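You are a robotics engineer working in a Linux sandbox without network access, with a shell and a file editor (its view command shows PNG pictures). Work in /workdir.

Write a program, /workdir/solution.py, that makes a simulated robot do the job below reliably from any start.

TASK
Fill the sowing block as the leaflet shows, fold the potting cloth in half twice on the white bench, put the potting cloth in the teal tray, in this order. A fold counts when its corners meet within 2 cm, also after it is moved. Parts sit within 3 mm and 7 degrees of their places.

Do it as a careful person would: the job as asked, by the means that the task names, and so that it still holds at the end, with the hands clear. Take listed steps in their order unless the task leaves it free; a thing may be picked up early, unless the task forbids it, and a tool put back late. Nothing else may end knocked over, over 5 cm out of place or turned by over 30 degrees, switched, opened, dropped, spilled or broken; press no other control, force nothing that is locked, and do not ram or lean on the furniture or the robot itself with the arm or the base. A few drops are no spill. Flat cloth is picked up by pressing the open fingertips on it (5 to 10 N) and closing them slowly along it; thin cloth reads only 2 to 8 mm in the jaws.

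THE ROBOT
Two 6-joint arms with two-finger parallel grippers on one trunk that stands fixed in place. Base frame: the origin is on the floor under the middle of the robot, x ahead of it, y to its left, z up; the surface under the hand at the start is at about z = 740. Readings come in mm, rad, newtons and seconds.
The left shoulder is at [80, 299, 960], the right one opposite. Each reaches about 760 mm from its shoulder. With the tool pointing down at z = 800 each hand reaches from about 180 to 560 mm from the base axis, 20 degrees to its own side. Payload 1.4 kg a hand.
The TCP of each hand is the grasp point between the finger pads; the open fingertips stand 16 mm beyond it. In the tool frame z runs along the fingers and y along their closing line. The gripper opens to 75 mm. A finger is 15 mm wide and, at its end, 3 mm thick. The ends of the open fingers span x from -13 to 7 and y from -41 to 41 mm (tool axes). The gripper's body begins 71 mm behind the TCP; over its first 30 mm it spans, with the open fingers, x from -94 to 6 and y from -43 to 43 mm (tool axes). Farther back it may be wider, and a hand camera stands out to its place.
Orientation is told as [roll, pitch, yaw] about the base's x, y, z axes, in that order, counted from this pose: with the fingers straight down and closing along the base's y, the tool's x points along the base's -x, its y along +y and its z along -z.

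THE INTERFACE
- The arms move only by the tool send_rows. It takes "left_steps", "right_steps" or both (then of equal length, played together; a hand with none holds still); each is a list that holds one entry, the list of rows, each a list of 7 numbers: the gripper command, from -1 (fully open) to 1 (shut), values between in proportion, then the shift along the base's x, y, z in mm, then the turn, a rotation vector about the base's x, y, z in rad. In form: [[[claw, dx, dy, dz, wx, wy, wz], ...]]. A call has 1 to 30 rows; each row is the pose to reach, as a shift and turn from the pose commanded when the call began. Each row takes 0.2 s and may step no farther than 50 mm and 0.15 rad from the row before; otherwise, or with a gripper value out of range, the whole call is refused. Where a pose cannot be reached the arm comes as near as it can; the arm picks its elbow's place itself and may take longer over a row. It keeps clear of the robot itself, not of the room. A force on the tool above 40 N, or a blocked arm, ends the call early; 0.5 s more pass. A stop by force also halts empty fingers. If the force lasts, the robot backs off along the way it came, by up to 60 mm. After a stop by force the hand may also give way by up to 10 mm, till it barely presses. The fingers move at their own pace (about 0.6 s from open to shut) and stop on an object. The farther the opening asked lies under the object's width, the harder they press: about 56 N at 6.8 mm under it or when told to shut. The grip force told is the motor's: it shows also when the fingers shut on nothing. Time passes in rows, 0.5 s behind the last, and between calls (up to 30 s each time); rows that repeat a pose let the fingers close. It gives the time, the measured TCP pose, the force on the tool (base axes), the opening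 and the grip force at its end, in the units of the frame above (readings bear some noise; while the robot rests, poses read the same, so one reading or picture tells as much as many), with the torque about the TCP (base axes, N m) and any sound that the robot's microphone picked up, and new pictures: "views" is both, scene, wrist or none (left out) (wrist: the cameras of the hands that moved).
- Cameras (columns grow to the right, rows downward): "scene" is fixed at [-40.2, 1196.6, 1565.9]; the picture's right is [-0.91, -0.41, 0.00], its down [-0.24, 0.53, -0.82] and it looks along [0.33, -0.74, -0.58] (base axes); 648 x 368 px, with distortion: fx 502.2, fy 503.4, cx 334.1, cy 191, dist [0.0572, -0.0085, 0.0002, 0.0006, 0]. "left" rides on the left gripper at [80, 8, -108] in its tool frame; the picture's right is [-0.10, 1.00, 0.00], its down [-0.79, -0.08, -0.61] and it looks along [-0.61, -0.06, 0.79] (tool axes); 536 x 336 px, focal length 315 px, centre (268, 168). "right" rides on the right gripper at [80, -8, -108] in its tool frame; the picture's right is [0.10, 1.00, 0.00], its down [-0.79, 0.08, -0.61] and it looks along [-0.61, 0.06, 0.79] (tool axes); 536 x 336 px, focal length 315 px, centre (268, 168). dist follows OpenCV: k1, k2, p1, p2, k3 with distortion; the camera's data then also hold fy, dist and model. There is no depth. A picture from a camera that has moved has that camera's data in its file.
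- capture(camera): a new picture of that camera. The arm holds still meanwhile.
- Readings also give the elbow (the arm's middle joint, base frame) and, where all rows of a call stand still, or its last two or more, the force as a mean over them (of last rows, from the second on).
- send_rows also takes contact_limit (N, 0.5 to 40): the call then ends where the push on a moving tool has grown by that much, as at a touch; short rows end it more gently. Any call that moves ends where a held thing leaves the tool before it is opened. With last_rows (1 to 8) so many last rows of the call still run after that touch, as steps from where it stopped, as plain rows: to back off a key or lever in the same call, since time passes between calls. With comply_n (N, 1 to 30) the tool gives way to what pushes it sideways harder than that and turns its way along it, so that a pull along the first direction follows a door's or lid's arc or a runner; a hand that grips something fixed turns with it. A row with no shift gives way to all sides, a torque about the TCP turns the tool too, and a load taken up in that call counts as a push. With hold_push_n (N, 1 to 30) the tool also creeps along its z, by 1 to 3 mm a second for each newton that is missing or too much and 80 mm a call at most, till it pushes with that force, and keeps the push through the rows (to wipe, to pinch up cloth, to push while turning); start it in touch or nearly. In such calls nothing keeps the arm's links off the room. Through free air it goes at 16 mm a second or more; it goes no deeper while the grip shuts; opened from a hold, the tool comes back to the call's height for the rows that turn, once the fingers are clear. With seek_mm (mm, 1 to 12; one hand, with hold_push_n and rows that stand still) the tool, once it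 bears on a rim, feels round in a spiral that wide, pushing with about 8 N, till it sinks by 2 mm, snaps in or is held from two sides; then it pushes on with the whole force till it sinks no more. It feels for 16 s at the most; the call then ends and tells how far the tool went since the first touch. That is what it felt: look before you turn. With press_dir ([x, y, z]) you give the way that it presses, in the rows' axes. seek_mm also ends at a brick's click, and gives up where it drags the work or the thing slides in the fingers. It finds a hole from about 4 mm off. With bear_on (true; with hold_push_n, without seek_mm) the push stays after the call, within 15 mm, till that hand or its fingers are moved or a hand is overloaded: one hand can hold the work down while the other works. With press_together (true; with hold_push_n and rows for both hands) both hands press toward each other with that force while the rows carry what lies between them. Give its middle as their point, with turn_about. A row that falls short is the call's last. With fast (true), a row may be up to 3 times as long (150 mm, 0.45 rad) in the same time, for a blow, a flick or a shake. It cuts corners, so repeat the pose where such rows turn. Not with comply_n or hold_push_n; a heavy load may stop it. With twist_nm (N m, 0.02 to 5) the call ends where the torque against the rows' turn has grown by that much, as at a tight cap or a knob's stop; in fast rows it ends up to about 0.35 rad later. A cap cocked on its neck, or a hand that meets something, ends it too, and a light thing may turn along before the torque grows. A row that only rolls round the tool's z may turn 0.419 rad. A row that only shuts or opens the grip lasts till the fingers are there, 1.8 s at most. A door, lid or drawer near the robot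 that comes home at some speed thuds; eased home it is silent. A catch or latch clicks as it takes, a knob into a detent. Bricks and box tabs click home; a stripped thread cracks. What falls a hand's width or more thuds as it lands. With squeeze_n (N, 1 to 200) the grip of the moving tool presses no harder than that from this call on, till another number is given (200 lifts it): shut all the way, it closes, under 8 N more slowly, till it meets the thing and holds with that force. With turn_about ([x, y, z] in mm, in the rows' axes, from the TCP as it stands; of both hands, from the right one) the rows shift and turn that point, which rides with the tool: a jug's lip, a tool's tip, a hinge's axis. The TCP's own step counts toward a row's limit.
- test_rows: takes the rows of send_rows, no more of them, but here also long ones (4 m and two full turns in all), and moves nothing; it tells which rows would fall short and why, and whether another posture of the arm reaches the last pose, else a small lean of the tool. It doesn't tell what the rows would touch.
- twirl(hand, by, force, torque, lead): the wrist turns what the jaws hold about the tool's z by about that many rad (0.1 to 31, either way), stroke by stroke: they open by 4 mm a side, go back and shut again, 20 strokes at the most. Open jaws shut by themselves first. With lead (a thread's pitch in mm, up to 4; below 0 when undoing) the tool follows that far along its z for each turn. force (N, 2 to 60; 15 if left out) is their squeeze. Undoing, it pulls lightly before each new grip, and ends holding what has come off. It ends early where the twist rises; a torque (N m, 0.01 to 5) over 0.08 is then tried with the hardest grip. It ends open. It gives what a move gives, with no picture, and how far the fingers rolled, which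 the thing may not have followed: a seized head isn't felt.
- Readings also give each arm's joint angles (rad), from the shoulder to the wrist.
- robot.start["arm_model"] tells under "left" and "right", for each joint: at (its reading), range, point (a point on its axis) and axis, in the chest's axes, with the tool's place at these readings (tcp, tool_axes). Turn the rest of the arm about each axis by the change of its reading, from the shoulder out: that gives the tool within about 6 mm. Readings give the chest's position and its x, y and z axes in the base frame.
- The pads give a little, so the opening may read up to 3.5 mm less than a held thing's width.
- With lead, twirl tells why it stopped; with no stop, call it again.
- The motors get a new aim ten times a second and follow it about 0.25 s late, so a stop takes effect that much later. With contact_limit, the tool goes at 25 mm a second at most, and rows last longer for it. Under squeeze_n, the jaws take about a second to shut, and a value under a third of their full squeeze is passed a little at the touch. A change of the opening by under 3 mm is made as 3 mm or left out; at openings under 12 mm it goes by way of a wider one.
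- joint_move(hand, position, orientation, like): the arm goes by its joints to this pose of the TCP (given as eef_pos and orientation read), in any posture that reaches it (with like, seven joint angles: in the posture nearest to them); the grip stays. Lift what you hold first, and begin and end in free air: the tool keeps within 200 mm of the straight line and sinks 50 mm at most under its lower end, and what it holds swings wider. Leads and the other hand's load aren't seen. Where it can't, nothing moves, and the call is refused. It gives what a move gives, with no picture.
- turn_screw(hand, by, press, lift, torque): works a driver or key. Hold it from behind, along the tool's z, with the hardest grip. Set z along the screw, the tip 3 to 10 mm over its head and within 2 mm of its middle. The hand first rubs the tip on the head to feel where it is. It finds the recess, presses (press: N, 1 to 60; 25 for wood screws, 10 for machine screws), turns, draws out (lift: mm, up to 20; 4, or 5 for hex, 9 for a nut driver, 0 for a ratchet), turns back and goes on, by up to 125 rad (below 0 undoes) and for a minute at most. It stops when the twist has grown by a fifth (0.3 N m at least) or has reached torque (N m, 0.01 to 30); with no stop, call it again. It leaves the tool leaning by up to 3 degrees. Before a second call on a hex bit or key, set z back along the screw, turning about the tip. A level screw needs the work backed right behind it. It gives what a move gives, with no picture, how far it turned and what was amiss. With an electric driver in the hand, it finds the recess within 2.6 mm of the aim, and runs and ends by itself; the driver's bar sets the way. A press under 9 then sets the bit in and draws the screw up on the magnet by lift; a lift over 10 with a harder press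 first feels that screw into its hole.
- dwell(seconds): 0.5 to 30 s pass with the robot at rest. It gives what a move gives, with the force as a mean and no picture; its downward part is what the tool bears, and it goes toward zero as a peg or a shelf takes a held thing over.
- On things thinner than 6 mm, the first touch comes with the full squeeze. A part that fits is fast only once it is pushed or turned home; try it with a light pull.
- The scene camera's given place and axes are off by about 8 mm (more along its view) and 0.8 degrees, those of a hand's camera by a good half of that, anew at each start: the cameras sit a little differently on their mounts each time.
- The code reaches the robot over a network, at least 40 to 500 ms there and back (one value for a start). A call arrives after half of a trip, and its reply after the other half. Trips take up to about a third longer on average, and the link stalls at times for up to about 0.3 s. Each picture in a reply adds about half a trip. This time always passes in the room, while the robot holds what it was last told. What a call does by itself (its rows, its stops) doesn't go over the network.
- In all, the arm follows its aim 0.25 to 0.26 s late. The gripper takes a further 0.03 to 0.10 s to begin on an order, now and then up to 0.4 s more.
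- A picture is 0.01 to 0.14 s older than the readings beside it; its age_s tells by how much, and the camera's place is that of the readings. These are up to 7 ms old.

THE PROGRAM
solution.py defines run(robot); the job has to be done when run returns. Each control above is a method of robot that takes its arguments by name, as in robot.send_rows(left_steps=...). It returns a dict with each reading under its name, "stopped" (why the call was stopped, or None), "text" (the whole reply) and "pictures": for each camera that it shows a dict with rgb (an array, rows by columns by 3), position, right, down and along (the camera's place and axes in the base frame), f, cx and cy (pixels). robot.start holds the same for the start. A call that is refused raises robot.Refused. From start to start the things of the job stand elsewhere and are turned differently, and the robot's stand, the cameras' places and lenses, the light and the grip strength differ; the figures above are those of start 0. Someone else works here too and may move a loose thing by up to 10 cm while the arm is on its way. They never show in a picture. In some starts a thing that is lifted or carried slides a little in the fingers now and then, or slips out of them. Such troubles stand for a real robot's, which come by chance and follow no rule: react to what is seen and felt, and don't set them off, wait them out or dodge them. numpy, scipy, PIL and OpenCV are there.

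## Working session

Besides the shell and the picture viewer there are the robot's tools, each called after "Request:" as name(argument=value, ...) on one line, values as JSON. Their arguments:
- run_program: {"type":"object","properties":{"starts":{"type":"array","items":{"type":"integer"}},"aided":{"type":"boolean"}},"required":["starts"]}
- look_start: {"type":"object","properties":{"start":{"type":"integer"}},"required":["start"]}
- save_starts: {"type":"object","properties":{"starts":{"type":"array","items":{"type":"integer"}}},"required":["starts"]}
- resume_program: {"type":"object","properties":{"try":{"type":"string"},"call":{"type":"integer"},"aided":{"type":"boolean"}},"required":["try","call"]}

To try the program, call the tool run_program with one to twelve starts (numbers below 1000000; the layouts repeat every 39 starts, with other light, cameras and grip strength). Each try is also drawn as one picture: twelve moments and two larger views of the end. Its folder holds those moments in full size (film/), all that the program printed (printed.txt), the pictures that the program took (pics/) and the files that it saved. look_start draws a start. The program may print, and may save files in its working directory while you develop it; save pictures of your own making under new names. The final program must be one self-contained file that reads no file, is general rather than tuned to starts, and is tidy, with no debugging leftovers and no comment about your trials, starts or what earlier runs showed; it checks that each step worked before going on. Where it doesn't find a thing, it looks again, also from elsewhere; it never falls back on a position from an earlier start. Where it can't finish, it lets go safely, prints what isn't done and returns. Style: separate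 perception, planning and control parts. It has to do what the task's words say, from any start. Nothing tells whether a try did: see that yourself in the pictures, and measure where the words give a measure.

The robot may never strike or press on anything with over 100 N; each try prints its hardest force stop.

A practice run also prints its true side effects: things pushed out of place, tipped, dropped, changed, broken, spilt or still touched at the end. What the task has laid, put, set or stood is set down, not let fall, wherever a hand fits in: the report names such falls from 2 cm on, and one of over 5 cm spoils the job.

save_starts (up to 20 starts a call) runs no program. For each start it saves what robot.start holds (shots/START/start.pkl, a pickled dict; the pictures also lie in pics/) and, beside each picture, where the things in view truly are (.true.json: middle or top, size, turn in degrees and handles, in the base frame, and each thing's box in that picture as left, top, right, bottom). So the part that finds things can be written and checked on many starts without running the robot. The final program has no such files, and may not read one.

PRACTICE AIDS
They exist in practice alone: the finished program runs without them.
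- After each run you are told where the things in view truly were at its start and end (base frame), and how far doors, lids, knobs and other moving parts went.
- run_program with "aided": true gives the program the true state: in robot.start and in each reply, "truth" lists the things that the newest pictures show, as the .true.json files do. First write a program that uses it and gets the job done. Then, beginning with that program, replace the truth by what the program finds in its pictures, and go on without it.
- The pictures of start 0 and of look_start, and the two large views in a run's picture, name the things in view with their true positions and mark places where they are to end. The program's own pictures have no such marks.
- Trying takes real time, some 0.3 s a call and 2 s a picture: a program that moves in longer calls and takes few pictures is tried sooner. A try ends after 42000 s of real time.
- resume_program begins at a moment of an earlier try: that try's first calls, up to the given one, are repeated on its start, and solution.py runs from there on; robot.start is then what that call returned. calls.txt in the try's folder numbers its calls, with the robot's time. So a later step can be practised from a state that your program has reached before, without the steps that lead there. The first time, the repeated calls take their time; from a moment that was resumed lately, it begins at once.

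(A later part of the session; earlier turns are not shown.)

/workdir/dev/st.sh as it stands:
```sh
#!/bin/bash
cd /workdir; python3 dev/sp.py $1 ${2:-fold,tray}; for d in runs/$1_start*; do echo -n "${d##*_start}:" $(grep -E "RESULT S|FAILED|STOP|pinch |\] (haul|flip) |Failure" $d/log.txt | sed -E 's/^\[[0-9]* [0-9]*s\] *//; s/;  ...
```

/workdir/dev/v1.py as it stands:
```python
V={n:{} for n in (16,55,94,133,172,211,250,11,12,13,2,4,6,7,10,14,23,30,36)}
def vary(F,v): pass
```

```bash
cd /workdir/dev; ./build.sh cw.py v1.py; wc -l ../solution.py; cat ../src/76_watch.py ../src/60_control.py
```

```text
2643 ../solution.py


class Watch:
    """Keeps track of the cloth, the tray and the bench's front edge with the right camera."""

    AREA = grid_of(np.arange(190, 760, 30), np.arange(-620, 200, 30), [BENCH])

    def __init__(self, workplace):
        self.workplace, self.body, self.arm = workplace, workplace.body, workplace.right
        self.edge, self.tray = TRUNK_HALF[0], None

    @property
    def site(self):
        return Site(self.edge, self.workplace.block, self.tray.frame @ pose_of((BENCH - Cloth.TOP) * UP))

    def chart(self, views, height=Cloth.TOP + 1):
        block = apply(self.workplace.block, Block.hull())
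        return Chart([(view, self.workplace.usable(view) * view.free_of([block, *view.other])) for view in views], height)

    def look_over(self, points, count, taken=()):
        workplace, arm = self.workplace, self.arm
        workplace.park(workplace.left)
        postures = workplace.lookouts[arm].covering(points, 0.0, count, [view.joints for view in taken], steep=1.0)
        return [workplace.look_from(arm, joints) for joints in shortest_tour(arm.joints, postures)]

    def search(self, name, find, points, views, needed):
        """Look till enough of an outline is seen: around where it was last, or else all over the bench."""
        for _ in range(4):
            views += self.look_over(points, 3, views)
            trace = find(views)
            say('  search',name,trace and (place_of(trace.frame)/[1,1,DEG],trace.seen,round(trace.misfit,1)))  # DEV
            if trace is not None and trace.seen >= needed:
                return trace
            points = self.AREA if trace is None else trace.points
        if trace is None or trace.seen < 0.5:
            raise Failure(f"the {name} was not found")
        return trace

    def find_tray(self, views=()):
        def find(views):
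            chart = self.chart(views, Tray.RIM)
            return chart.find(chart.teal, Tray.OUTER, self.edge)

        self.tray = self.search("teal tray", find, self.AREA if self.tray is None else self.tray.points, list(views), 0.7)

    def find_cloth(self, outline, frame):
        """The cloth, which is expected in this shape and near this frame."""
        def find(views):
            chart = self.chart(views)
            self.last=chart  # DEV
            return chart.find(chart.cloth, outline, self.edge, None if outline is Cloth.OPEN else heading(frame[:3, 0]))

        return self.search("potting cloth", find, apply(frame, outline.points * 1.15), [], 0.85)

    def survey(self):
        """Find the edge and the tray; gives the open cloth."""
        views = self.look_over(self.AREA, 4)
        views += self.look_over(self.AREA[(self.AREA[:, 0] < 380) & (self.AREA[:, 1] > -400)], 2, views)
        self.edge = self.chart(views).front_edge()
        self.find_tray(views)
        chart = self.chart(views)
        cloth = chart.find(chart.cloth, Cloth.OPEN, self.edge)
        return self.find_cloth(Cloth.OPEN, frame_at([450, 0], 0) if cloth is None else cloth.frame)

    def far_end(self, frame):
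        """The frame at the open corner of the strip's far end, which is expected near this one, seen past the holding hands."""
        chart = self.chart([self.body.look(arm) for arm in self.body.arms])
        end = chart.fit(chart.cloth, Cloth.END, frame @ pose_of([*-Cloth.END.half, 0]))
        say('  far end',np.round(end.offsets))  # DEV
        if np.isnan(end.offsets[:10].reshape(2, 5)).sum(1).max() > 3:
            return frame
        hem, side = np.nan_to_num(end.offsets[[[3, 4], [5, 6]]]).mean(1)
        return end.frame @ pose_of([*Cloth.END.half + [hem, side], 0])

    def unmoved(self, arms, cloth):
        """Whether the hovering hands' cameras show the cloth where it was traced. Raised folds hide what is behind them."""
        normals, height = cloth.outline.normals @ cloth.frame[:3, :3].T, cloth.outline.height
        verdicts = []
        for view in map(self.body.look, arms):
            chart, rays = self.chart([view]), cloth.points - view.camera[:3, 3]
            hidden = np.maximum((rays * normals).sum(1, keepdims=True), 0) * height / -rays[:, 2:]
            inside, outside = cloth.points - (9 + height / 3) * normals, cloth.points + (12 + hidden) * normals
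            wrong = np.r_[chart.at(chart.bare, inside) > 0.5, chart.at(chart.cloth, outside) > 0.8]
            verdicts.extend(wrong[chart.at(chart.seen, np.r_[inside, outside]) > 0.99])
        say('  unmoved',sum(verdicts),len(verdicts))  # DEV
        return sum(verdicts) < max(3, 0.15 * len(verdicts))


# ======================================================================================================
# Control
# ======================================================================================================

class Arm:
    """One arm's readings and commands. The command leads the wanted joints by the lag that friction causes.

    The load is a list of hulls in the tool frame.
    """

    FRICTION = np.array([1.5, 4.0, 2.0, 0.7, 1.0, 1.2]) / 1000
    STIFFNESS = np.array([80.0, 80.0, 80.0, 12.0, 12.0, 12.0]) * 1000

    def __init__(self, start, side):
        self.side, self.rig = side, Rig(start, side)
        self.kinematics = self.rig.kinematics
        self.touching = True
        self.read(start)
        self.take_stock()
        self.opening, self.load = self.gap, []

    def read(self, reply):
        self.joints = self.kinematics.inverse(read_pose(reply, self.side))
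        self.gap = reply[self.side + "_finger_gap"]
        self.force = np.array(reply[self.side + "_contact_force"])
        if not self.touching:
            self.lag = self.command - self.joints

    def take_stock(self):
        """Go on from where the arm stands, as the robot does after a call that ended early."""
        self.command, self.lag, self.drift = self.joints, np.zeros(6), np.zeros(6)

    @property
    def pose(self):
        return self.rig.tool(self.joints)

    @property
    def balls(self):
        return arm_balls(self.kinematics, self.joints)

    @property
    def wanted(self):
        return self.command - self.lag

    @property
    def goal(self):
        return self.rig.tool(self.wanted)

    def bearing(self, joints, force):
        """How far the soft joints must be led past their values for the fingertips to press down with a force."""
        def height(values):
            return apply(self.kinematics.forward(values), Hand.TIP * UP)[..., 2]

        return force * (height(joints)[..., None] - height(joints[..., None, :] + 1e-4 * np.eye(6))) / 1e-4 / self.STIFFNESS

    def rows(self, commands, gaps):
        origin = self.kinematics.forward(self.command)
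        return [[float(np.clip(1 - 2 * gap / Hand.OPEN, -1, 1)), *map(float, twist_between(origin, pose))]
                for pose, gap in zip(self.kinematics.forward(commands), gaps)]


class Body:
    """Moves the arms and takes their pictures."""

    def __init__(self, robot):
        self.robot = robot
        self.left, self.right = self.arms = Arm(robot.start, "left"), Arm(robot.start, "right")

    def other(self, arm):
        return self.right if arm is self.left else self.left

    def read(self, reply):
        for arm in self.arms:
            arm.read(reply)
        return reply

    @staticmethod
    def in_rows(ways):
        """The ways at one length, with joint values put in where a step is too long for a row."""
        count = max(len(way) for way in ways.values())
        full = np.array([np.r_[[arm.wanted], way, np.repeat(way[-1:], count - len(way), 0)] for arm, way in ways.items()])
        poses = np.array([arm.kinematics.forward(way) for arm, way in zip(ways, full)])
        steps = twist_between(poses[:, :-1].reshape(-1, 4, 4), poses[:, 1:].reshape(-1, 4, 4)).reshape(len(ways), count, 2, 3)
        parts = (np.linalg.norm(steps, axis=3) / [44, 0.135]).max((0, 2)).astype(int) + 1
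        full = np.concatenate([np.linspace(full[:, k], full[:, k + 1], part + 1)[1:] for k, part in enumerate(parts)])
        return {arm: full[:, k] for k, arm in enumerate(ways)}, len(full)

    def play(self, ways, gaps=None, rest=0, touching=False, **options):
        """Lead arms through wanted joint values while their fingers go evenly to new gaps.

        Tells whether all rows ran. In free air the lag is measured anew at the end.
        """
        ways, count = self.in_rows(ways)
        tracks = {}
        for arm, way in ways.items():
            way = np.r_[way, np.repeat(way[-1:], rest, 0)]
            ahead = way[np.minimum(np.arange(len(way)) + 1, len(way) - 1)] - np.r_[[arm.wanted], way[:-1]]
            lags = []
            for step in ahead:
                drift = np.where(np.abs(step) > 0.0004, np.sign(step), arm.drift)
                arm.lag, arm.drift = arm.lag + arm.FRICTION * (drift - arm.drift), drift
                lags.append(arm.lag)
            gap = (gaps or {}).get(arm, arm.opening)
            tracks[arm] = way + lags, np.interp(np.arange(1, len(way) + 1), [0, count], [arm.opening, gap])
        for first in range(0, count + rest, 30):
            part = {arm: (commands[first:first + 30], widths[first:first + 30]) for arm, (commands, widths) in tracks.items()}
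            steps = {arm.side + "_steps": [arm.rows(*part[arm])] for arm in part}
            reply = self.robot.send_rows(views="none", **steps, **options)
            for arm, (commands, widths) in part.items():
                arm.command, arm.opening, arm.touching = commands[-1], widths[-1], touching
            self.read(reply)
            if reply["stopped"] or "out of reach" in reply["text"]:
                for arm in part:
                    arm.take_stock()
                return False
        return True

    def allows(self, arm, poses):
        """Whether the robot finds these tool poses within its reach and clear of itself."""
        rows = arm.rows(arm.rig.joints_for(poses), [arm.opening] * len(poses))
        return "short" not in self.robot.test_rows(**{arm.side + "_steps": [rows]})["text"]

    def follow_all(self, courses, step=30.0, gaps=None, **options):
        """Move tools in straight lines through equally many poses each, in step with each other."""
        stops = np.array([[arm.goal, *poses] for arm, poses in courses.items()])
        lines = np.concatenate([poses_between(stops[:, k], stops[:, k + 1], step) for k in range(stops.shape[1] - 1)])
        return self.play({arm: arm.rig.joints_for(lines[:, k]) for k, arm in enumerate(courses)}, gaps, **options)

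    def follow(self, arm, poses, step=30.0, **options):
        return self.follow_all({arm: poses}, step, **options)

    def travel(self, arm, joints, gap=None):
        """Go from one raised posture to another."""
        if np.abs(joints - arm.wanted).max() < 0.02 and gap in (None, arm.opening):
            return True
        way = high_way(arm.kinematics, arm.wanted, joints, arm.load, self.other(arm).balls)
        return self.play({arm: way}, None if gap is None else {arm: gap}, rest=1)

    def settle(self, arm, pose, point, across=0.6, upright=2.0, tries=6):
        """Correct the arm till a point that rides with the tool is where the pose puts it; tells whether it is.

        Small level misses are left to the wrist, whose friction throws the tool off least.
        """
        for _ in range(tries):
            miss = apply(arm.pose, point) - apply(pose, point)
            say('   settle',miss,twist_between(pose,arm.pose)[3:]/DEG)  # DEV
            if np.hypot(*miss[:2]) < across and abs(miss[2]) < upright:
                return True
            steps = np.eye(6)[3:5] * 0.001
            slopes = (apply(arm.rig.tool(arm.joints + steps), point) - apply(arm.pose, point)).T
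            turns = np.linalg.solve(slopes[:2], -0.85 * miss[:2])
            if abs(miss[2] + slopes[2] @ turns) < upright and np.abs(turns).max() < 25:
                self.play({arm: (arm.wanted + turns @ steps)[None]}, rest=1)
            else:
                self.follow(arm, [nudged(arm.pose, 0.8 * twist_between(arm.pose, pose))], 3.0, rest=1)
        return False

    def grip(self, arm, gap, force=200):
        """Open or shut the fingers, and tell the gap that they reach."""
        self.play({arm: arm.wanted[None]}, {arm: gap}, rest=1, touching=True, squeeze_n=force)
        return arm.gap

    def look(self, arm):
        """A picture taken at rest."""
        for _ in range(3):
            before = arm.pose
            self.read(self.robot.dwell(seconds=0.5))
            if np.abs(twist_between(before, arm.pose) * [1, 1, 1, 150, 150, 150]).max() < 1.0:
                break
        other = [centre + radius * grid_of(*[[-1, 1]] * 3) for centre, radius in zip(*self.other(arm).balls)]
        return View(self.robot.capture(camera=arm.side)["pictures"][arm.side], arm.rig, arm.joints, arm.gap, arm.load, other)
```

Request:
run_program(starts=[2,11,12,13,16,23,55,94,133,172,211,250], aided=true)

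```text
start 2: the program ran to its end; ended at 434 s after 266 calls; force stops 0; side effects: none; picture: runs/065_start2/film.png
truly, at the start (base frame, mm): sowing block middle [602.0, 335.0, 754.0], turned -88.0 degrees; red seed tube middle [461.0, 261.0, 769.0], turned 18.0 degrees; yellow seed tube middle [381.0, 247.0, 769.0], turned -112.0 degrees; blue seed tube middle [480.0, 395.0, 769.0], turned -179.0 degrees; green seed tube middle [518.0, 515.0, 769.0], turned -113.0 degrees; purple seed tube middle [424.0, 319.0, 769.0], turned -180.0 degrees; soil tamper middle [424.0, 428.0, 775.0], turned -5.0 degrees; dust blower middle [399.0, 518.0, 782.0], turned 89.0 degrees; leaf brush middle [368.0, 426.0, 781.0], turned -34.0 degrees; dropper bottle middle [464.0, 210.0, 780.0], turned 21.0 degrees; seedling dibber middle [325.0, 114.0, 784.0], turned -52.0 degrees; potting cloth middle [538.0, 19.0, 741.0], its own corners [[355.0, 180.0, 742.0], [369.0, -144.0, 741.0], [712.0, -135.0, 741.0], [698.0, 189.0, 741.0]], 100% lying open; white bench top [648.0, 50.0, 740.0], turned -90.0 degrees; teal tray top [562.0, -343.0, 744.0], turned -69.0 degrees
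truly, at the end (base frame, mm): sowing block middle [602.0, 335.0, 754.0], turned -88.0 degrees; red seed tube middle [461.0, 261.0, 769.0], turned 18.0 degrees; yellow seed tube middle [381.0, 247.0, 769.0], turned -112.0 degrees; blue seed tube middle [480.0, 395.0, 769.0], turned -179.0 degrees; green seed tube middle [518.0, 515.0, 769.0], turned -113.0 degrees; purple seed tube middle [424.0, 319.0, 769.0], turned -180.0 degrees; soil tamper middle [424.0, 428.0, 775.0], turned -5.0 degrees; dust blower middle [399.0, 518.0, 782.0], turned 89.0 degrees; leaf brush middle [368.0, 426.0, 781.0], turned -34.0 degrees; dropper bottle middle [464.0, 210.0, 780.0], turned 21.0 degrees; seedling dibber middle [325.0, 114.0, 784.0], turned -52.0 degrees; potting cloth middle [573.0, -345.0, 752.0], its own corners [[601.0, -410.0, 770.0], [479.0, -346.0, 745.0], [472.0, -326.0, 745.0], [447.0, -271.0, 752.0]], 30% lying open; white bench top [648.0, 50.0, 740.0], turned -90.0 degrees; teal tray top [563.0, -343.0, 744.0], turned -69.0 degrees; teal tray middle [563.0, -343.0, 752.0], turned -69.0 degrees; potted olive haworthia middle [913.0, -385.0, 787.0], turned -88.0 degrees

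start 11: the program ran to its end; ended at 499 s after 263 calls; force stops 0; side effects: none; picture: runs/065_start11/film.png
truly, at the start (base frame, mm): sowing block middle [598.0, 337.0, 754.0], turned -72.0 degrees; red seed tube middle [437.0, 446.0, 769.0], turned 99.0 degrees; yellow seed tube middle [401.0, 359.0, 769.0], turned -3.0 degrees; blue seed tube middle [552.0, 142.0, 769.0], turned 13.0 degrees; green seed tube middle [464.0, 218.0, 769.0], turned -7.0 degrees; purple seed tube middle [344.0, 147.0, 769.0], turned 26.0 degrees; soil tamper middle [332.0, 318.0, 775.0], turned -93.0 degrees; dust blower middle [287.0, 375.0, 782.0], turned 103.0 degrees; leaf brush middle [390.0, 304.0, 781.0], turned -36.0 degrees; dropper bottle middle [473.0, 120.0, 780.0], turned 164.0 degrees; seedling dibber middle [300.0, 211.0, 784.0], turned 17.0 degrees; potting cloth middle [457.0, -96.0, 741.0], its own corners [[272.0, 62.0, 742.0], [291.0, -261.0, 741.0], [634.0, -247.0, 741.0], [614.0, 76.0, 741.0]], 100% lying open; white bench top [598.0, -50.0, 740.0], turned -90.0 degrees; teal tray top [582.0, -432.0, 744.0], turned -78.0 degrees
truly, at the end (base frame, mm): sowing block middle [598.0, 337.0, 754.0], turned -72.0 degrees; red seed tube middle [437.0, 446.0, 769.0], turned 99.0 degrees; yellow seed tube middle [401.0, 359.0, 769.0], turned -3.0 degrees; blue seed tube middle [552.0, 142.0, 769.0], turned 13.0 degrees; leaf brush middle [390.0, 304.0, 781.0], turned -36.0 degrees; dropper bottle middle [473.0, 120.0, 780.0], turned 164.0 degrees; seedling dibber middle [300.0, 211.0, 784.0], turned 17.0 degrees; potting cloth middle [602.0, -432.0, 748.0], its own corners [[524.0, -360.0, 758.0], [520.0, -351.0, 745.0], [519.0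, -350.0, 747.0], [533.0, -356.0, 752.0]], 27% lying open; white bench top [598.0, -50.0, 740.0], turned -90.0 degrees; teal tray top [582.0, -432.0, 744.0], turned -78.0 degrees; teal tray middle [582.0, -432.0, 752.0], turned -78.0 degrees; potted blunt-leaved haworthia middle [878.0, -390.0, 778.0], turned -95.0 degrees; potted olive haworthia middle [863.0, -485.0, 787.0], turned -88.0 degrees; black point tile middle [301.0, 856.0, 766.0], turned -90.0 degrees; potted sparse haworthia middle [878.0, -580.0, 782.0], turned -81.0 degrees

start 12: the program ran to its end; ended at 457 s after 280 calls; force stops 0; side effects: none; picture: runs/065_start12/film.png
truly, at the start (base frame, mm): sowing block middle [676.0, 299.0, 754.0], turned -73.0 degrees; red seed tube middle [481.0, 439.0, 769.0], turned 110.0 degrees; yellow seed tube middle [379.0, 232.0, 769.0], turned 161.0 degrees; blue seed tube middle [474.0, 162.0, 769.0], turned 109.0 degrees; green seed tube middle [332.0, 110.0, 769.0], turned 102.0 degrees; purple seed tube middle [336.0, 291.0, 769.0], turned 71.0 degrees; soil tamper middle [529.0, 166.0, 775.0], turned 84.0 degrees; dust blower middle [478.0, 251.0, 782.0], turned -126.0 degrees; leaf brush middle [537.0, 346.0, 781.0], turned -121.0 degrees; dropper bottle middle [431.0, 111.0, 780.0], turned -172.0 degrees; seedling dibber middle [367.0, 346.0, 784.0], turned 129.0 degrees; potting cloth middle [532.0, -103.0, 741.0], its own corners [[341.0, 47.0, 742.0], [373.0, -275.0, 741.0], [714.0, -247.0, 741.0], [682.0, 75.0, 741.0]], 100% lying open; white bench top [648.0, -50.0, 740.0], turned -90.0 degrees; teal tray top [624.0, -404.0, 744.0], turned -89.0 degrees
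truly, at the end (base frame, mm): sowing block middle [676.0, 299.0, 754.0], turned -73.0 degrees; red seed tube middle [481.0, 439.0, 769.0], turned 110.0 degrees; blue seed tube middle [474.0, 162.0, 769.0], turned 109.0 degrees; purple seed tube middle [336.0, 291.0, 769.0], turned 71.0 degrees; soil tamper middle [529.0, 166.0, 775.0], turned 84.0 degrees; dust blower middle [478.0, 251.0, 782.0], turned -126.0 degrees; leaf brush middle [537.0, 346.0, 781.0], turned -121.0 degrees; seedling dibber middle [367.0, 346.0, 784.0], turned 129.0 degrees; potting cloth middle [626.0, -406.0, 749.0], its own corners [[545.0, -331.0, 761.0], [552.0, -330.0, 745.0], [551.0, -326.0, 747.0], [551.0, -325.0, 757.0]], 26% lying open; white bench top [648.0, -50.0, 740.0], turned -90.0 degrees; teal tray top [624.0, -404.0, 744.0], turned -89.0 degrees; teal tray middle [624.0, -404.0, 752.0], turned -89.0 degrees; black point tile middle [351.0, 856.0, 766.0], turned -90.0 degrees

start 13: the program ran to its end; ended at 569 s after 281 calls; force stops 0; side effects: none; picture: runs/065_start13/film.png
truly, at the start (base frame, mm): sowing block middle [623.0, 280.0, 754.0], turned -88.0 degrees; red seed tube middle [672.0, 474.0, 769.0], turned 107.0 degrees; yellow seed tube middle [474.0, 239.0, 769.0], turned 177.0 degrees; blue seed tube middle [526.0, 207.0, 769.0], turned 41.0 degrees; green seed tube middle [496.0, 316.0, 769.0], turned -158.0 degrees; purple seed tube middle [453.0, 480.0, 769.0], turned 36.0 degrees; soil tamper middle [341.0, 192.0, 775.0], turned -159.0 degrees; dust blower middle [434.0, 379.0, 782.0], turned -24.0 degrees; leaf brush middle [400.0, 163.0, 781.0], turned -118.0 degrees; dropper bottle middle [465.0, 160.0,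 780.0], turned 138.0 degrees; seedling dibber middle [386.0, 468.0, 784.0], turned -163.0 degrees; potting cloth middle [562.0, -51.0, 741.0], its own corners [[371.0, 99.0, 742.0], [403.0, -223.0, 741.0], [744.0, -195.0, 741.0], [712.0, 127.0, 741.0]], 100% lying open; white bench top [648.0, 0.0, 740.0], turned -90.0 degrees; teal tray top [611.0, -352.0, 744.0], turned -95.0 degrees
truly, at the end (base frame, mm): sowing block middle [623.0, 280.0, 754.0], turned -88.0 degrees; red seed tube middle [672.0, 474.0, 769.0], turned 107.0 degrees; yellow seed tube middle [474.0, 239.0, 769.0], turned 177.0 degrees; blue seed tube middle [526.0, 207.0, 769.0], turned 41.0 degrees; green seed tube middle [496.0, 316.0, 769.0], turned -158.0 degrees; purple seed tube middle [453.0, 480.0, 769.0], turned 36.0 degrees; soil tamper middle [341.0, 192.0, 775.0], turned -159.0 degrees; dust blower middle [434.0, 379.0, 782.0], turned -24.0 degrees; leaf brush middle [400.0, 163.0, 781.0], turned -118.0 degrees; dropper bottle middle [465.0, 160.0, 780.0], turned 138.0 degrees; seedling dibber middle [386.0, 468.0, 784.0], turned -163.0 degrees; potting cloth middle [604.0, -357.0, 750.0], its own corners [[512.0, -298.0, 758.0], [544.0, -269.0, 745.0], [530.0, -277.0, 745.0], [527.0, -270.0, 747.0]], 27% lying open; white bench top [648.0, 0.0, 740.0], turned -90.0 degrees; teal tray top [611.0, -352.0, 744.0], turned -95.0 degrees; teal tray middle [611.0, -352.0, 752.0], turned -95.0 degrees

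start 16: the program ran to its end; ended at 457 s after 272 calls; force stops 0; side effects: none; picture: runs/065_start16/film.png
truly, at the start (base frame, mm): sowing block middle [499.0, 247.0, 754.0], turned -96.0 degrees; red seed tube middle [197.0, 170.0, 769.0], turned -68.0 degrees; yellow seed tube middle [308.0, 392.0, 769.0], turned 50.0 degrees; blue seed tube middle [356.0, 390.0, 769.0], turned -172.0 degrees; green seed tube middle [210.0, 452.0, 769.0], turned -107.0 degrees; purple seed tube middle [184.0, 294.0, 769.0], turned -54.0 degrees; soil tamper middle [307.0, 143.0, 775.0], turned 129.0 degrees; dust blower middle [359.0, 301.0, 782.0], turned -43.0 degrees; leaf brush middle [221.0, 356.0, 781.0], turned 102.0 degrees; dropper bottle middle [277.0, 293.0, 780.0], turned -9.0 degrees; seedling dibber middle [312.0, 219.0, 784.0], turned -116.0 degrees; potting cloth middle [379.0, -95.0, 741.0], its own corners [[187.0, 54.0, 742.0], [221.0, -268.0, 741.0], [562.0, -238.0, 741.0], [528.0, 84.0, 741.0]], 100% lying open; white bench top [498.0, -50.0, 740.0], turned -90.0 degrees; teal tray top [497.0, -458.0, 744.0], turned -101.0 degrees
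truly, at the end (base frame, mm): sowing block middle [499.0, 247.0, 754.0], turned -96.0 degrees; red seed tube middle [197.0, 170.0, 769.0], turned -68.0 degrees; yellow seed tube middle [308.0, 392.0, 769.0], turned 50.0 degrees; blue seed tube middle [356.0, 390.0, 769.0], turned -172.0 degrees; green seed tube middle [210.0, 452.0, 769.0], turned -107.0 degrees; purple seed tube middle [184.0, 294.0, 769.0], turned -54.0 degrees; soil tamper middle [307.0, 143.0, 775.0], turned 129.0 degrees; dust blower middle [359.0, 301.0, 782.0], turned -43.0 degrees; leaf brush middle [221.0, 356.0, 781.0], turned 102.0 degrees; dropper bottle middle [277.0, 293.0, 780.0], turned -9.0 degrees; seedling dibber middle [312.0, 219.0, 784.0], turned -116.0 degrees; potting cloth middle [492.0, -463.0, 749.0], its own corners [[404.0, -390.0, 761.0], [420.0, -387.0, 745.0], [415.0, -384.0, 747.0], [413.0, -382.0, 749.0]], 27% lying open; white bench top [498.0, -50.0, 740.0], turned -90.0 degrees; teal tray top [497.0, -458.0, 744.0], turned -101.0 degrees; teal tray middle [497.0, -458.0, 752.0], turned -101.0 degrees; potted olive haworthia middle [763.0, -485.0, 787.0], turned -88.0 degrees

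start 23: the program ran to its end; ended at 507 s after 290 calls; force stops 0; side effects: none; picture: runs/065_start23/film.png
truly, at the start (base frame, mm): sowing block middle [634.0, 317.0, 754.0], turned -136.0 degrees; red seed tube middle [496.0, 102.0, 769.0], turned 103.0 degrees; yellow seed tube middle [463.0, 477.0, 769.0], turned 175.0 degrees; blue seed tube middle [445.0, 114.0, 769.0], turned -31.0 degrees; green seed tube middle [361.0, 245.0, 769.0], turned -168.0 degrees; purple seed tube middle [336.0, 317.0, 769.0], turned -143.0 degrees; soil tamper middle [465.0, 384.0, 775.0], turned 179.0 degrees; dust blower middle [400.0, 183.0, 782.0], turned -84.0 degrees; leaf brush middle [358.0, 111.0, 781.0], turned 102.0 degrees; dropper bottle middle [421.0, 236.0, 780.0], turned -96.0 degrees; seedling dibber middle [405.0, 337.0, 784.0], turned 12.0 degrees; potting cloth middle [574.0, -100.0, 741.0], its own corners [[385.0, 53.0, 742.0], [412.0, -269.0, 741.0], [754.0, -246.0, 741.0], [727.0, 76.0, 741.0]], 100% lying open; white bench top [648.0, -50.0, 740.0], turned -90.0 degrees; teal tray top [640.0, -447.0, 744.0], turned -96.0 degrees
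truly, at the end (base frame, mm): sowing block middle [634.0, 317.0, 754.0], turned -136.0 degrees; red seed tube middle [496.0, 102.0, 769.0], turned 103.0 degrees; yellow seed tube middle [463.0, 477.0, 769.0], turned 175.0 degrees; soil tamper middle [465.0, 384.0, 775.0], turned 179.0 degrees; dropper bottle middle [421.0, 236.0, 780.0], turned -96.0 degrees; seedling dibber middle [405.0, 337.0, 784.0], turned 12.0 degrees; potting cloth middle [637.0, -446.0, 749.0], its own corners [[564.0, -358.0, 760.0], [579.0, -359.0, 745.0], [576.0, -356.0, 747.0], [575.0, -356.0, 757.0]], 27% lying open; white bench top [648.0, -50.0, 740.0], turned -90.0 degrees; teal tray top [640.0, -447.0, 744.0], turned -96.0 degrees; teal tray middle [640.0, -447.0, 752.0], turned -96.0 degrees; black point tile middle [351.0, 856.0, 766.0], turned -90.0 degrees

start 55: the program ran to its end; ended at 446 s after 260 calls; force stops 0; side effects: none; picture: runs/065_start55/film.png
truly, at the start (base frame, mm): sowing block middle [499.0, 247.0, 754.0], turned -96.0 degrees; red seed tube middle [197.0, 170.0, 769.0], turned -68.0 degrees; yellow seed tube middle [308.0, 392.0, 769.0], turned 50.0 degrees; blue seed tube middle [356.0, 390.0, 769.0], turned -172.0 degrees; green seed tube middle [210.0, 452.0, 769.0], turned -107.0 degrees; purple seed tube middle [184.0, 294.0, 769.0], turned -54.0 degrees; soil tamper middle [307.0, 143.0, 775.0], turned 129.0 degrees; dust blower middle [359.0, 301.0, 782.0], turned -43.0 degrees; leaf brush middle [221.0, 356.0, 781.0], turned 102.0 degrees; dropper bottle middle [277.0, 293.0, 780.0], turned -9.0 degrees; seedling dibber middle [312.0, 219.0, 784.0], turned -116.0 degrees; potting cloth middle [379.0,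 -95.0, 741.0], its own corners [[187.0, 54.0, 742.0], [221.0, -268.0, 741.0], [562.0, -238.0, 741.0], [528.0, 84.0, 741.0]], 100% lying open; white bench top [498.0, -50.0, 740.0], turned -90.0 degrees; sowing leaflet middle [720.0, 210.0, 873.0], turned -87.0 degrees
truly, at the end (base frame, mm): sowing block middle [499.0, 247.0, 754.0], turned -96.0 degrees; yellow seed tube middle [308.0, 392.0, 769.0], turned 50.0 degrees; blue seed tube middle [356.0, 390.0, 769.0], turned -172.0 degrees; green seed tube middle [210.0, 452.0, 769.0], turned -107.0 degrees; purple seed tube middle [184.0, 294.0, 769.0], turned -54.0 degrees; soil tamper middle [307.0, 143.0, 775.0], turned 129.0 degrees; dust blower middle [359.0, 301.0, 782.0], turned -43.0 degrees; leaf brush middle [221.0, 356.0, 781.0], turned 102.0 degrees; dropper bottle middle [277.0, 293.0, 780.0], turned -9.0 degrees; seedling dibber middle [312.0, 219.0, 784.0], turned -116.0 degrees; potting cloth middle [494.0, -463.0, 748.0], its own corners [[418.0, -382.0, 761.0], [420.0, -382.0, 745.0], [421.0, -380.0, 746.0], [427.0, -375.0, 750.0]], 27% lying open; white bench top [498.0, -50.0, 740.0], turned -90.0 degrees; teal tray top [497.0, -458.0, 744.0], turned -101.0 degrees; teal tray middle [497.0, -458.0, 752.0], turned -101.0 degrees; potted olive haworthia middle [763.0, -485.0, 787.0], turned -88.0 degrees; potted blunt-leaved haworthia middle [778.0, -390.0, 778.0], turned -95.0 degrees

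start 94: the program ran to its end; ended at 448 s after 270 calls; force stops 0; side effects: none; picture: runs/065_start94/film.png
truly, at the start (base frame, mm): sowing block middle [499.0, 247.0, 754.0], turned -96.0 degrees; red seed tube middle [197.0, 170.0, 769.0], turned -68.0 degrees; yellow seed tube middle [308.0, 392.0, 769.0], turned 50.0 degrees; blue seed tube middle [356.0, 390.0, 769.0], turned -172.0 degrees; green seed tube middle [210.0, 452.0, 769.0], turned -107.0 degrees; purple seed tube middle [184.0, 294.0, 769.0], turned -54.0 degrees; soil tamper middle [307.0, 143.0, 775.0], turned 129.0 degrees; dust blower middle [359.0, 301.0, 782.0], turned -43.0 degrees; leaf brush middle [221.0, 356.0, 781.0], turned 102.0 degrees; dropper bottle middle [277.0, 293.0, 780.0], turned -9.0 degrees; seedling dibber middle [312.0, 219.0, 784.0], turned -116.0 degrees; potting cloth middle [379.0, -95.0, 741.0], its own corners [[187.0, 54.0, 742.0], [221.0, -268.0, 741.0], [562.0, -238.0, 741.0], [528.0, 84.0, 741.0]], 100% lying open; white bench top [498.0, -50.0, 740.0], turned -90.0 degrees
truly, at the end (base frame, mm): sowing block middle [499.0, 247.0, 754.0], turned -96.0 degrees; red seed tube middle [197.0, 170.0, 769.0], turned -68.0 degrees; yellow seed tube middle [308.0, 392.0, 769.0], turned 50.0 degrees; blue seed tube middle [356.0, 390.0, 769.0], turned -172.0 degrees; green seed tube middle [210.0, 452.0, 769.0], turned -107.0 degrees; purple seed tube middle [184.0, 294.0, 769.0], turned -54.0 degrees; soil tamper middle [307.0, 143.0, 775.0], turned 129.0 degrees; dust blower middle [359.0, 301.0, 782.0], turned -43.0 degrees; leaf brush middle [221.0, 356.0, 781.0], turned 102.0 degrees; dropper bottle middle [277.0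, 293.0, 780.0], turned -9.0 degrees; seedling dibber middle [312.0, 219.0, 784.0], turned -116.0 degrees; potting cloth middle [498.0, -466.0, 749.0], its own corners [[402.0, -405.0, 761.0], [450.0, -376.0, 745.0], [424.0, -382.0, 745.0], [416.0, -381.0, 755.0]], 29% lying open; white bench top [498.0, -50.0, 740.0], turned -90.0 degrees; teal tray top [497.0, -458.0, 744.0], turned -101.0 degrees; teal tray middle [497.0, -458.0, 752.0], turned -101.0 degrees; potted olive haworthia middle [763.0, -485.0, 787.0], turned -88.0 degrees

start 133: the program ran to its end; ended at 556 s after 283 calls; force stops 0; side effects: none; picture: runs/065_start133/film.png
truly, at the start (base frame, mm): sowing block middle [499.0, 247.0, 754.0], turned -96.0 degrees; red seed tube middle [197.0, 170.0, 769.0], turned -68.0 degrees; yellow seed tube middle [308.0, 392.0, 769.0], turned 50.0 degrees; blue seed tube middle [356.0, 390.0, 769.0], turned -172.0 degrees; green seed tube middle [210.0, 452.0, 769.0], turned -107.0 degrees; purple seed tube middle [184.0, 294.0, 769.0], turned -54.0 degrees; soil tamper middle [307.0, 143.0, 775.0], turned 129.0 degrees; dust blower middle [359.0, 301.0, 782.0], turned -43.0 degrees; leaf brush middle [221.0, 356.0, 781.0], turned 102.0 degrees; dropper bottle middle [277.0, 293.0, 780.0], turned -9.0 degrees; seedling dibber middle [312.0, 219.0, 784.0], turned -116.0 degrees; potting cloth middle [379.0, -95.0, 741.0], its own corners [[187.0, 54.0, 742.0], [221.0, -268.0, 741.0], [562.0, -238.0, 741.0], [528.0, 84.0, 741.0]], 100% lying open; white bench top [498.0, -50.0, 740.0], turned -90.0 degrees; teal tray top [497.0, -458.0, 744.0], turned -101.0 degrees
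truly, at the end (base frame, mm): sowing block middle [499.0, 247.0, 754.0], turned -96.0 degrees; yellow seed tube middle [308.0, 392.0, 769.0], turned 50.0 degrees; blue seed tube middle [356.0, 390.0, 769.0], turned -172.0 degrees; green seed tube middle [210.0, 452.0, 769.0], turned -107.0 degrees; purple seed tube middle [184.0, 294.0, 769.0], turned -54.0 degrees; soil tamper middle [307.0, 143.0, 775.0], turned 129.0 degrees; dust blower middle [359.0, 301.0, 782.0], turned -43.0 degrees; leaf brush middle [221.0, 356.0, 781.0], turned 102.0 degrees; dropper bottle middle [277.0, 293.0, 780.0], turned -9.0 degrees; seedling dibber middle [312.0, 219.0, 784.0], turned -116.0 degrees; potting cloth middle [505.0, -201.0, 744.0], its own corners [[444.0, -107.0, 756.0], [450.0, -107.0, 741.0], [448.0, -107.0, 742.0], [448.0, -107.0, 754.0]], 27% lying open; white bench top [498.0, -50.0, 740.0], turned -90.0 degrees; teal tray top [497.0, -458.0, 744.0], turned -101.0 degrees; teal tray middle [497.0, -458.0, 752.0], turned -101.0 degrees; potted blunt-leaved haworthia middle [778.0, -390.0, 778.0], turned -95.0 degrees; potted olive haworthia middle [763.0, -485.0, 787.0], turned -88.0 degrees

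start 172: the program ran to its end; ended at 574 s after 301 calls; force stops 0; side effects: none; picture: runs/065_start172/film.png
truly, at the start (base frame, mm): sowing block middle [499.0, 247.0, 754.0], turned -96.0 degrees; red seed tube middle [197.0, 170.0, 769.0], turned -68.0 degrees; yellow seed tube middle [308.0, 392.0, 769.0], turned 50.0 degrees; blue seed tube middle [356.0, 390.0, 769.0], turned -172.0 degrees; green seed tube middle [210.0, 452.0, 769.0], turned -107.0 degrees; purple seed tube middle [184.0, 294.0, 769.0], turned -54.0 degrees; soil tamper middle [307.0, 143.0, 775.0], turned 129.0 degrees; dust blower middle [359.0, 301.0, 782.0], turned -43.0 degrees; leaf brush middle [221.0, 356.0, 781.0], turned 102.0 degrees; dropper bottle middle [277.0, 293.0, 780.0], turned -9.0 degrees; seedling dibber middle [312.0, 219.0, 784.0], turned -116.0 degrees; potting cloth middle [379.0, -95.0, 741.0], its own corners [[187.0, 54.0, 742.0], [221.0, -268.0, 741.0], [562.0, -238.0, 741.0], [528.0, 84.0, 741.0]], 100% lying open; white bench top [498.0, -50.0, 740.0], turned -90.0 degrees; sowing leaflet middle [720.0, 210.0, 873.0], turned -87.0 degrees
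truly, at the end (base frame, mm): sowing block middle [499.0, 247.0, 754.0], turned -96.0 degrees; red seed tube middle [197.0, 170.0, 769.0], turned -68.0 degrees; yellow seed tube middle [308.0, 392.0, 769.0], turned 50.0 degrees; blue seed tube middle [356.0, 390.0, 769.0], turned -172.0 degrees; green seed tube middle [210.0, 452.0, 769.0], turned -107.0 degrees; purple seed tube middle [184.0, 294.0, 769.0], turned -54.0 degrees; soil tamper middle [307.0, 143.0, 775.0], turned 129.0 degrees; dust blower middle [359.0, 301.0, 782.0], turned -43.0 degrees; leaf brush middle [221.0, 356.0, 781.0], turned 102.0 degrees; dropper bottle middle [277.0, 293.0, 780.0], turned -9.0 degrees; seedling dibber middle [312.0, 219.0, 784.0], turned -116.0 degrees; potting cloth middle [497.0, -463.0, 749.0], its own corners [[398.0, -401.0, 752.0], [438.0, -379.0, 745.0], [430.0, -378.0, 746.0], [425.0, -373.0, 749.0]], 28% lying open; white bench top [498.0, -50.0, 740.0], turned -90.0 degrees; teal tray top [497.0, -458.0, 744.0], turned -101.0 degrees; teal tray middle [497.0, -458.0, 752.0], turned -101.0 degrees; potted olive haworthia middle [763.0, -485.0, 787.0], turned -88.0 degrees

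start 211: the program ran to its end; ended at 447 s after 274 calls; force stops 0; side effects: none; picture: runs/065_start211/film.png
truly, at the start (base frame, mm): sowing block middle [499.0, 247.0, 754.0], turned -96.0 degrees; red seed tube middle [197.0, 170.0, 769.0], turned -68.0 degrees; yellow seed tube middle [308.0, 392.0, 769.0], turned 50.0 degrees; blue seed tube middle [356.0, 390.0, 769.0], turned -172.0 degrees; green seed tube middle [210.0, 452.0, 769.0], turned -107.0 degrees; purple seed tube middle [184.0, 294.0, 769.0], turned -54.0 degrees; soil tamper middle [307.0, 143.0, 775.0], turned 129.0 degrees; dust blower middle [359.0, 301.0, 782.0], turned -43.0 degrees; leaf brush middle [221.0, 356.0, 781.0], turned 102.0 degrees; dropper bottle middle [277.0, 293.0, 780.0], turned -9.0 degrees; seedling dibber middle [312.0, 219.0, 784.0], turned -116.0 degrees; potting cloth middle [379.0, -95.0, 741.0], its own corners [[187.0, 54.0, 742.0], [221.0, -268.0, 741.0], [562.0, -238.0, 741.0], [528.0, 84.0, 741.0]], 100% lying open; white bench top [498.0, -50.0, 740.0], turned -90.0 degrees
truly, at the end (base frame, mm): sowing block middle [499.0, 247.0, 754.0], turned -96.0 degrees; yellow seed tube middle [308.0, 392.0, 769.0], turned 50.0 degrees; blue seed tube middle [356.0, 390.0, 769.0], turned -172.0 degrees; green seed tube middle [210.0, 452.0, 769.0], turned -107.0 degrees; purple seed tube middle [184.0, 294.0, 769.0], turned -54.0 degrees; dust blower middle [359.0, 301.0, 782.0], turned -43.0 degrees; leaf brush middle [221.0, 356.0, 781.0], turned 102.0 degrees; dropper bottle middle [277.0, 293.0, 780.0], turned -9.0 degrees; seedling dibber middle [312.0, 219.0, 784.0], turned -116.0 degrees; potting cloth middle [490.0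, -459.0, 748.0], its own corners [[399.0, -389.0, 760.0], [416.0, -383.0, 745.0], [413.0, -381.0, 747.0], [411.0, -382.0, 757.0]], 27% lying open; white bench top [498.0, -50.0, 740.0], turned -90.0 degrees; teal tray top [497.0, -458.0, 744.0], turned -101.0 degrees; teal tray middle [497.0, -458.0, 752.0], turned -101.0 degrees; potted olive haworthia middle [763.0, -485.0, 787.0], turned -88.0 degrees; potted blunt-leaved haworthia middle [778.0, -390.0, 778.0], turned -95.0 degrees; potted sparse haworthia middle [778.0, -580.0, 782.0], turned -81.0 degrees

start 250: the program ran to its end; ended at 508 s after 302 calls; force stops 0; side effects: none; picture: runs/065_start250/film.png
truly, at the start (base frame, mm): sowing block middle [499.0, 247.0, 754.0], turned -96.0 degrees; red seed tube middle [197.0, 170.0, 769.0], turned -68.0 degrees; yellow seed tube middle [308.0, 392.0, 769.0], turned 50.0 degrees; blue seed tube middle [356.0, 390.0, 769.0], turned -172.0 degrees; green seed tube middle [210.0, 452.0, 769.0], turned -107.0 degrees; purple seed tube middle [184.0, 294.0, 769.0], turned -54.0 degrees; soil tamper middle [307.0, 143.0, 775.0], turned 129.0 degrees; dust blower middle [359.0, 301.0, 782.0], turned -43.0 degrees; leaf brush middle [221.0, 356.0, 781.0], turned 102.0 degrees; dropper bottle middle [277.0, 293.0, 780.0], turned -9.0 degrees; seedling dibber middle [312.0, 219.0, 784.0], turned -116.0 degrees; potting cloth middle [379.0, -95.0, 741.0], its own corners [[187.0, 54.0, 742.0], [221.0, -268.0, 741.0], [562.0, -238.0, 741.0], [528.0, 84.0, 741.0]], 100% lying open; white bench top [498.0, -50.0, 740.0], turned -90.0 degrees; sowing leaflet middle [720.0, 210.0, 873.0], turned -87.0 degrees
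truly, at the end (base frame, mm): sowing block middle [499.0, 247.0, 754.0], turned -96.0 degrees; red seed tube middle [197.0, 170.0, 769.0], turned -68.0 degrees; yellow seed tube middle [308.0, 392.0, 769.0], turned 50.0 degrees; blue seed tube middle [356.0, 390.0, 769.0], turned -172.0 degrees; green seed tube middle [210.0, 452.0, 769.0], turned -107.0 degrees; purple seed tube middle [184.0, 294.0, 769.0], turned -54.0 degrees; soil tamper middle [307.0, 143.0, 775.0], turned 129.0 degrees; dust blower middle [359.0, 301.0, 782.0], turned -43.0 degrees; leaf brush middle [221.0, 356.0, 781.0], turned 102.0 degrees; dropper bottle middle [277.0, 293.0, 780.0], turned -9.0 degrees; seedling dibber middle [312.0, 219.0, 784.0], turned -116.0 degrees; potting cloth middle [495.0, -465.0, 749.0], its own corners [[404.0, -409.0, 766.0], [435.0, -379.0, 745.0], [421.0, -388.0, 745.0], [418.0, -373.0, 748.0]], 28% lying open; teal tray top [497.0, -458.0, 744.0], turned -101.0 degrees; teal tray middle [497.0, -458.0, 752.0], turned -101.0 degrees; potted olive haworthia middle [763.0, -485.0, 787.0], turned -88.0 degrees
```

```bash
cd /workdir; python3 dev/sp.py 065 fold,gripped,tray; dev/st.sh 065 | tail -1; for s in 2 11 12 13 16 23 55 94 133 172 211 250; do echo "== $s"; grep -h "pinch \|FAILED\|STOP" runs/065_start$s/log.txt | cut -c1-110 | tr '\n' ';' | cut -c1-600; echo; done
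```

```text
2    g2.3/2.6 | G8.3
11   g2.9/3.4 | fold 13/9 -3,0,11 1,-8,5 -3,-1,-2 | G2.6 | gripped 13/11 -6,0,11 2,-7,5 -3,-1,-2 | tray 16/15 -10,-5,11 -6,-14,5 -1,-1,-2
12   g9.4/3.1 | fold 13/6 -2,4,10 2,0,10 -4,-1,-2 | G3.8 | gripped 16/5 -3,3,13 1,0,10 -4,-2,-2 | tray 17/8 -5,6,14 1,0,10 -4,-1,-2
13   g3.0/3.3 | fold 36/31 -14,8,18 8,3,3 7,-14,0 | G4.0 | gripped 34/30 -10,11,14 9,1,2 4,-16,-1 | tray 45/43 -22,16,13 7,4,2 9,-13,0
16   g3.0/8.1 | fold 18/11 -3,7,12 3,0,3 -2,-4,-2 | G3.2 | gripped 21/12 -4,7,15 2,-1,3 -3,-5,-2 | tray 23/16 -7,11,14 2,2,2 -3,-5,-2
23   g4.3/3.2 | fold 16/10 -1,6,10 1,1,9 -1,-4,-2 | G3.6 | gripped 18/11 -2,7,12 2,1,9 0,-4,-2 | tray 21/15 -5,11,13 0,1,10 -2,-4,-2
55   g3.5/3.8 | fold 14/7 0,0,13 5,-3,4 -1,1,-1 | G2.5 | gripped 16/7 -2,1,15 3,-4,4 -1,1,-1 | tray 16/11 -2,3,15 5,-6,4 -2,1,-1
94   g4.2/8.3 | fold 45/41 -14,9,18 3,6,11 10,-23,0 | G2.9 | gripped 47/43 -15,12,18 4,7,11 9,-24,0 | tray 58/56 -26,19,16 0,8,10 9,-25,0
133  g4.0/2.2 | fold 14/6 -3,3,12 1,0,11 1,-2,-1 | G0.0 | gripped 16/6 -1,4,14 1,0,12 1,-2,-1 | tray 16/6 -1,4,14 0,0,12 1,-2,-1
172  g3.0/8.4 | fold 26/21 -12,8,14 5,1,3 2,-8,-2 | G4.6 | gripped 29/24 -13,11,16 5,2,4 1,-8,-1 | tray 46/46 -27,28,6 4,6,3 0,-8,-1
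211  g4.3/8.3 | fold 16/10 -3,7,11 -1,0,10 -1,-3,-2 | G2.9 | gripped 19/11 -3,8,13 -2,0,11 -2,-3,-2 | tray 23/18 -8,14,13 -1,2,10 -2,-3,-2
250  g3.0/3.0 | fold 44/37 -17,0,24 20,2,0 11,-10,-1 | G3.5 | gripped 44/37 -16,3,24 20,0,0 10,-11,-1 | tray 48/43 -23,15,21 15,5,3 10,-13,0
11: p[2.6 2.6] S9 S9 flip0.5 pl 3.1 pr 10.7 pr 3.4 haul0.5 ; 12: p[2.5 2.5] S7 S8 flip0.4 pl 8.5 pl 9.0 pl 9.8 pr 3.2 haul0.2 ; 13: p[2.5 2.5] S7 S7 flip0.5 pl 6.2 pr 7.0 pr 3.5 haul0.2 ; 133: p[2.8 2.2] S7 S7 flip0.3 pl 6.2 pr 4.0 haul0.1 ; 16: p[2.4 2.4] S8 S7 flip0.5 pl 10.0 pl 9.7 pl 8.9 pr 9.5 pr 10.3 pr 8.6 haul0.2 ; 172: p[2.7 2.3] S7 S7 flip0.3 pl 3.0 pr 8.4 pr 8.7 pr 8.7 haul1.1 haul0.4 ; 2: p[2.6 2.6] S23 S21 flip0.6 pl 2.9 pr 7.3 pr 2.6 haul0.1 ; 211: p[2.5 2.5] S7 S8 flip0.3 pl 7.1 pl 6.7 pl 4.5 pr 7.8 pr 7.7 pr 7.6 haul0.1 ; 23: p[2.5 2.5] S7 S6 flip0.3 pl 7.6 pl 6.8 pl 6.5 pr 3.2 haul0.2 ; 250: p[2.5 2.3] S8 S8 flip0.3 pl 10.3 pl 10.6 pl 9.9 pr 3.2 haul1.3 haul0.4 ; 55: p[2.5 2.5] S11 S10 flip0.3 pl 4.2 pr 3.8 haul0.4 ; 94: p[2.6 2.6] S7 S7 flip0.5 pl 7.0 pl 5.8 STOP ['right(row 5: the arm would meet the other arm; short by 25.0 mm STOP ['right(row 1: the arm would meet the other arm; short by 17.0 mm pr 8.6 pr 8.6 pr 8.6 haul0.8 ; 
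== 2
[55 95s]   pinch [2.6, 2.6];[119 216s]   pinch l 2.9;[128 233s]   pinch r 7.3;[130 238s]   pinch r 2.6;

== 11
[54 113s]   pinch [2.6, 2.6];[114 242s]   pinch l 3.1;[123 263s]   pinch r 10.7;[125 268s]   pinch r 3.4;

== 12
[57 101s]   pinch [2.5, 2.5];[126 226s]   pinch l 8.5;[128 231s]   pinch l 9.0;[130 236s]   pinch l 9.8;[144 262s]   pinch r 3.2;

== 13
[76 159s]   pinch [2.5, 2.5];[135 295s]   pinch l 6.2;[145 317s]   pinch r 7.0;[147 323s]   pinch r 3.5;

== 16
[56 99s]   pinch [2.4, 2.4];[118 216s]   pinch l 10.0;[120 221s]   pinch l 9.7;[122 226s]   pinch l 8.9;[133 250s]   pinch r 9.5;[135 254s]   pinch r 10.3;[137 259s]   pinch r 8.6;

== 23
[75 137s]   pinch [2.5, 2.5];[136 256s]   pinch l 7.6;[138 261s]   pinch l 6.8;[140 266s]   pinch l 6.5;[152 290s]   pinch r 3.2;

== 55
[54 98s]   pinch [2.5, 2.5];[116 217s]   pinch l 4.2;[125 237s]   pinch r 3.8;

== 94
[53 94s]   pinch [2.6, 2.6];[115 209s]   pinch l 7.0;[117 214s]   pinch l 5.8;[121 222s] STOP ['right(row 5: the arm would meet the other arm; short by 25.0 mm and 0.07 rad)'];[122 223s] STOP ['right(row 1: the arm would meet the other arm; short by 17.0 mm and 0.052 rad)'];[129 236s]   pinch r 8.6;[131 241s]   pinch r 8.6;[133 246s]   pinch r 8.6;

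== 133
[58 122s]   pinch [2.8, 2.2];[126 267s]   pinch l 6.2;[137 292s]   pinch r 4.0;

== 172
[56 116s]   pinch [2.7, 2.3];[119 246s]   pinch l 3.0;[129 267s]   pinch r 8.4;[131 272s]   pinch r 8.7;[133 277s]   pinch r 8.7;

== 211
[55 96s]   pinch [2.5, 2.5];[114 207s]   pinch l 7.1;[116 212s]   pinch l 6.7;[118 217s]   pinch l 4.5;[132 238s]   pinch r 7.8;[134 243s]   pinch r 7.7;[136 248s]   pinch r 7.6;

== 250
[54 98s]   pinch [2.5, 2.3];[117 218s]   pinch l 10.3;[119 223s]   pinch l 10.6;[121 228s]   pinch l 9.9;[132 252s]   pinch r 3.2;
```

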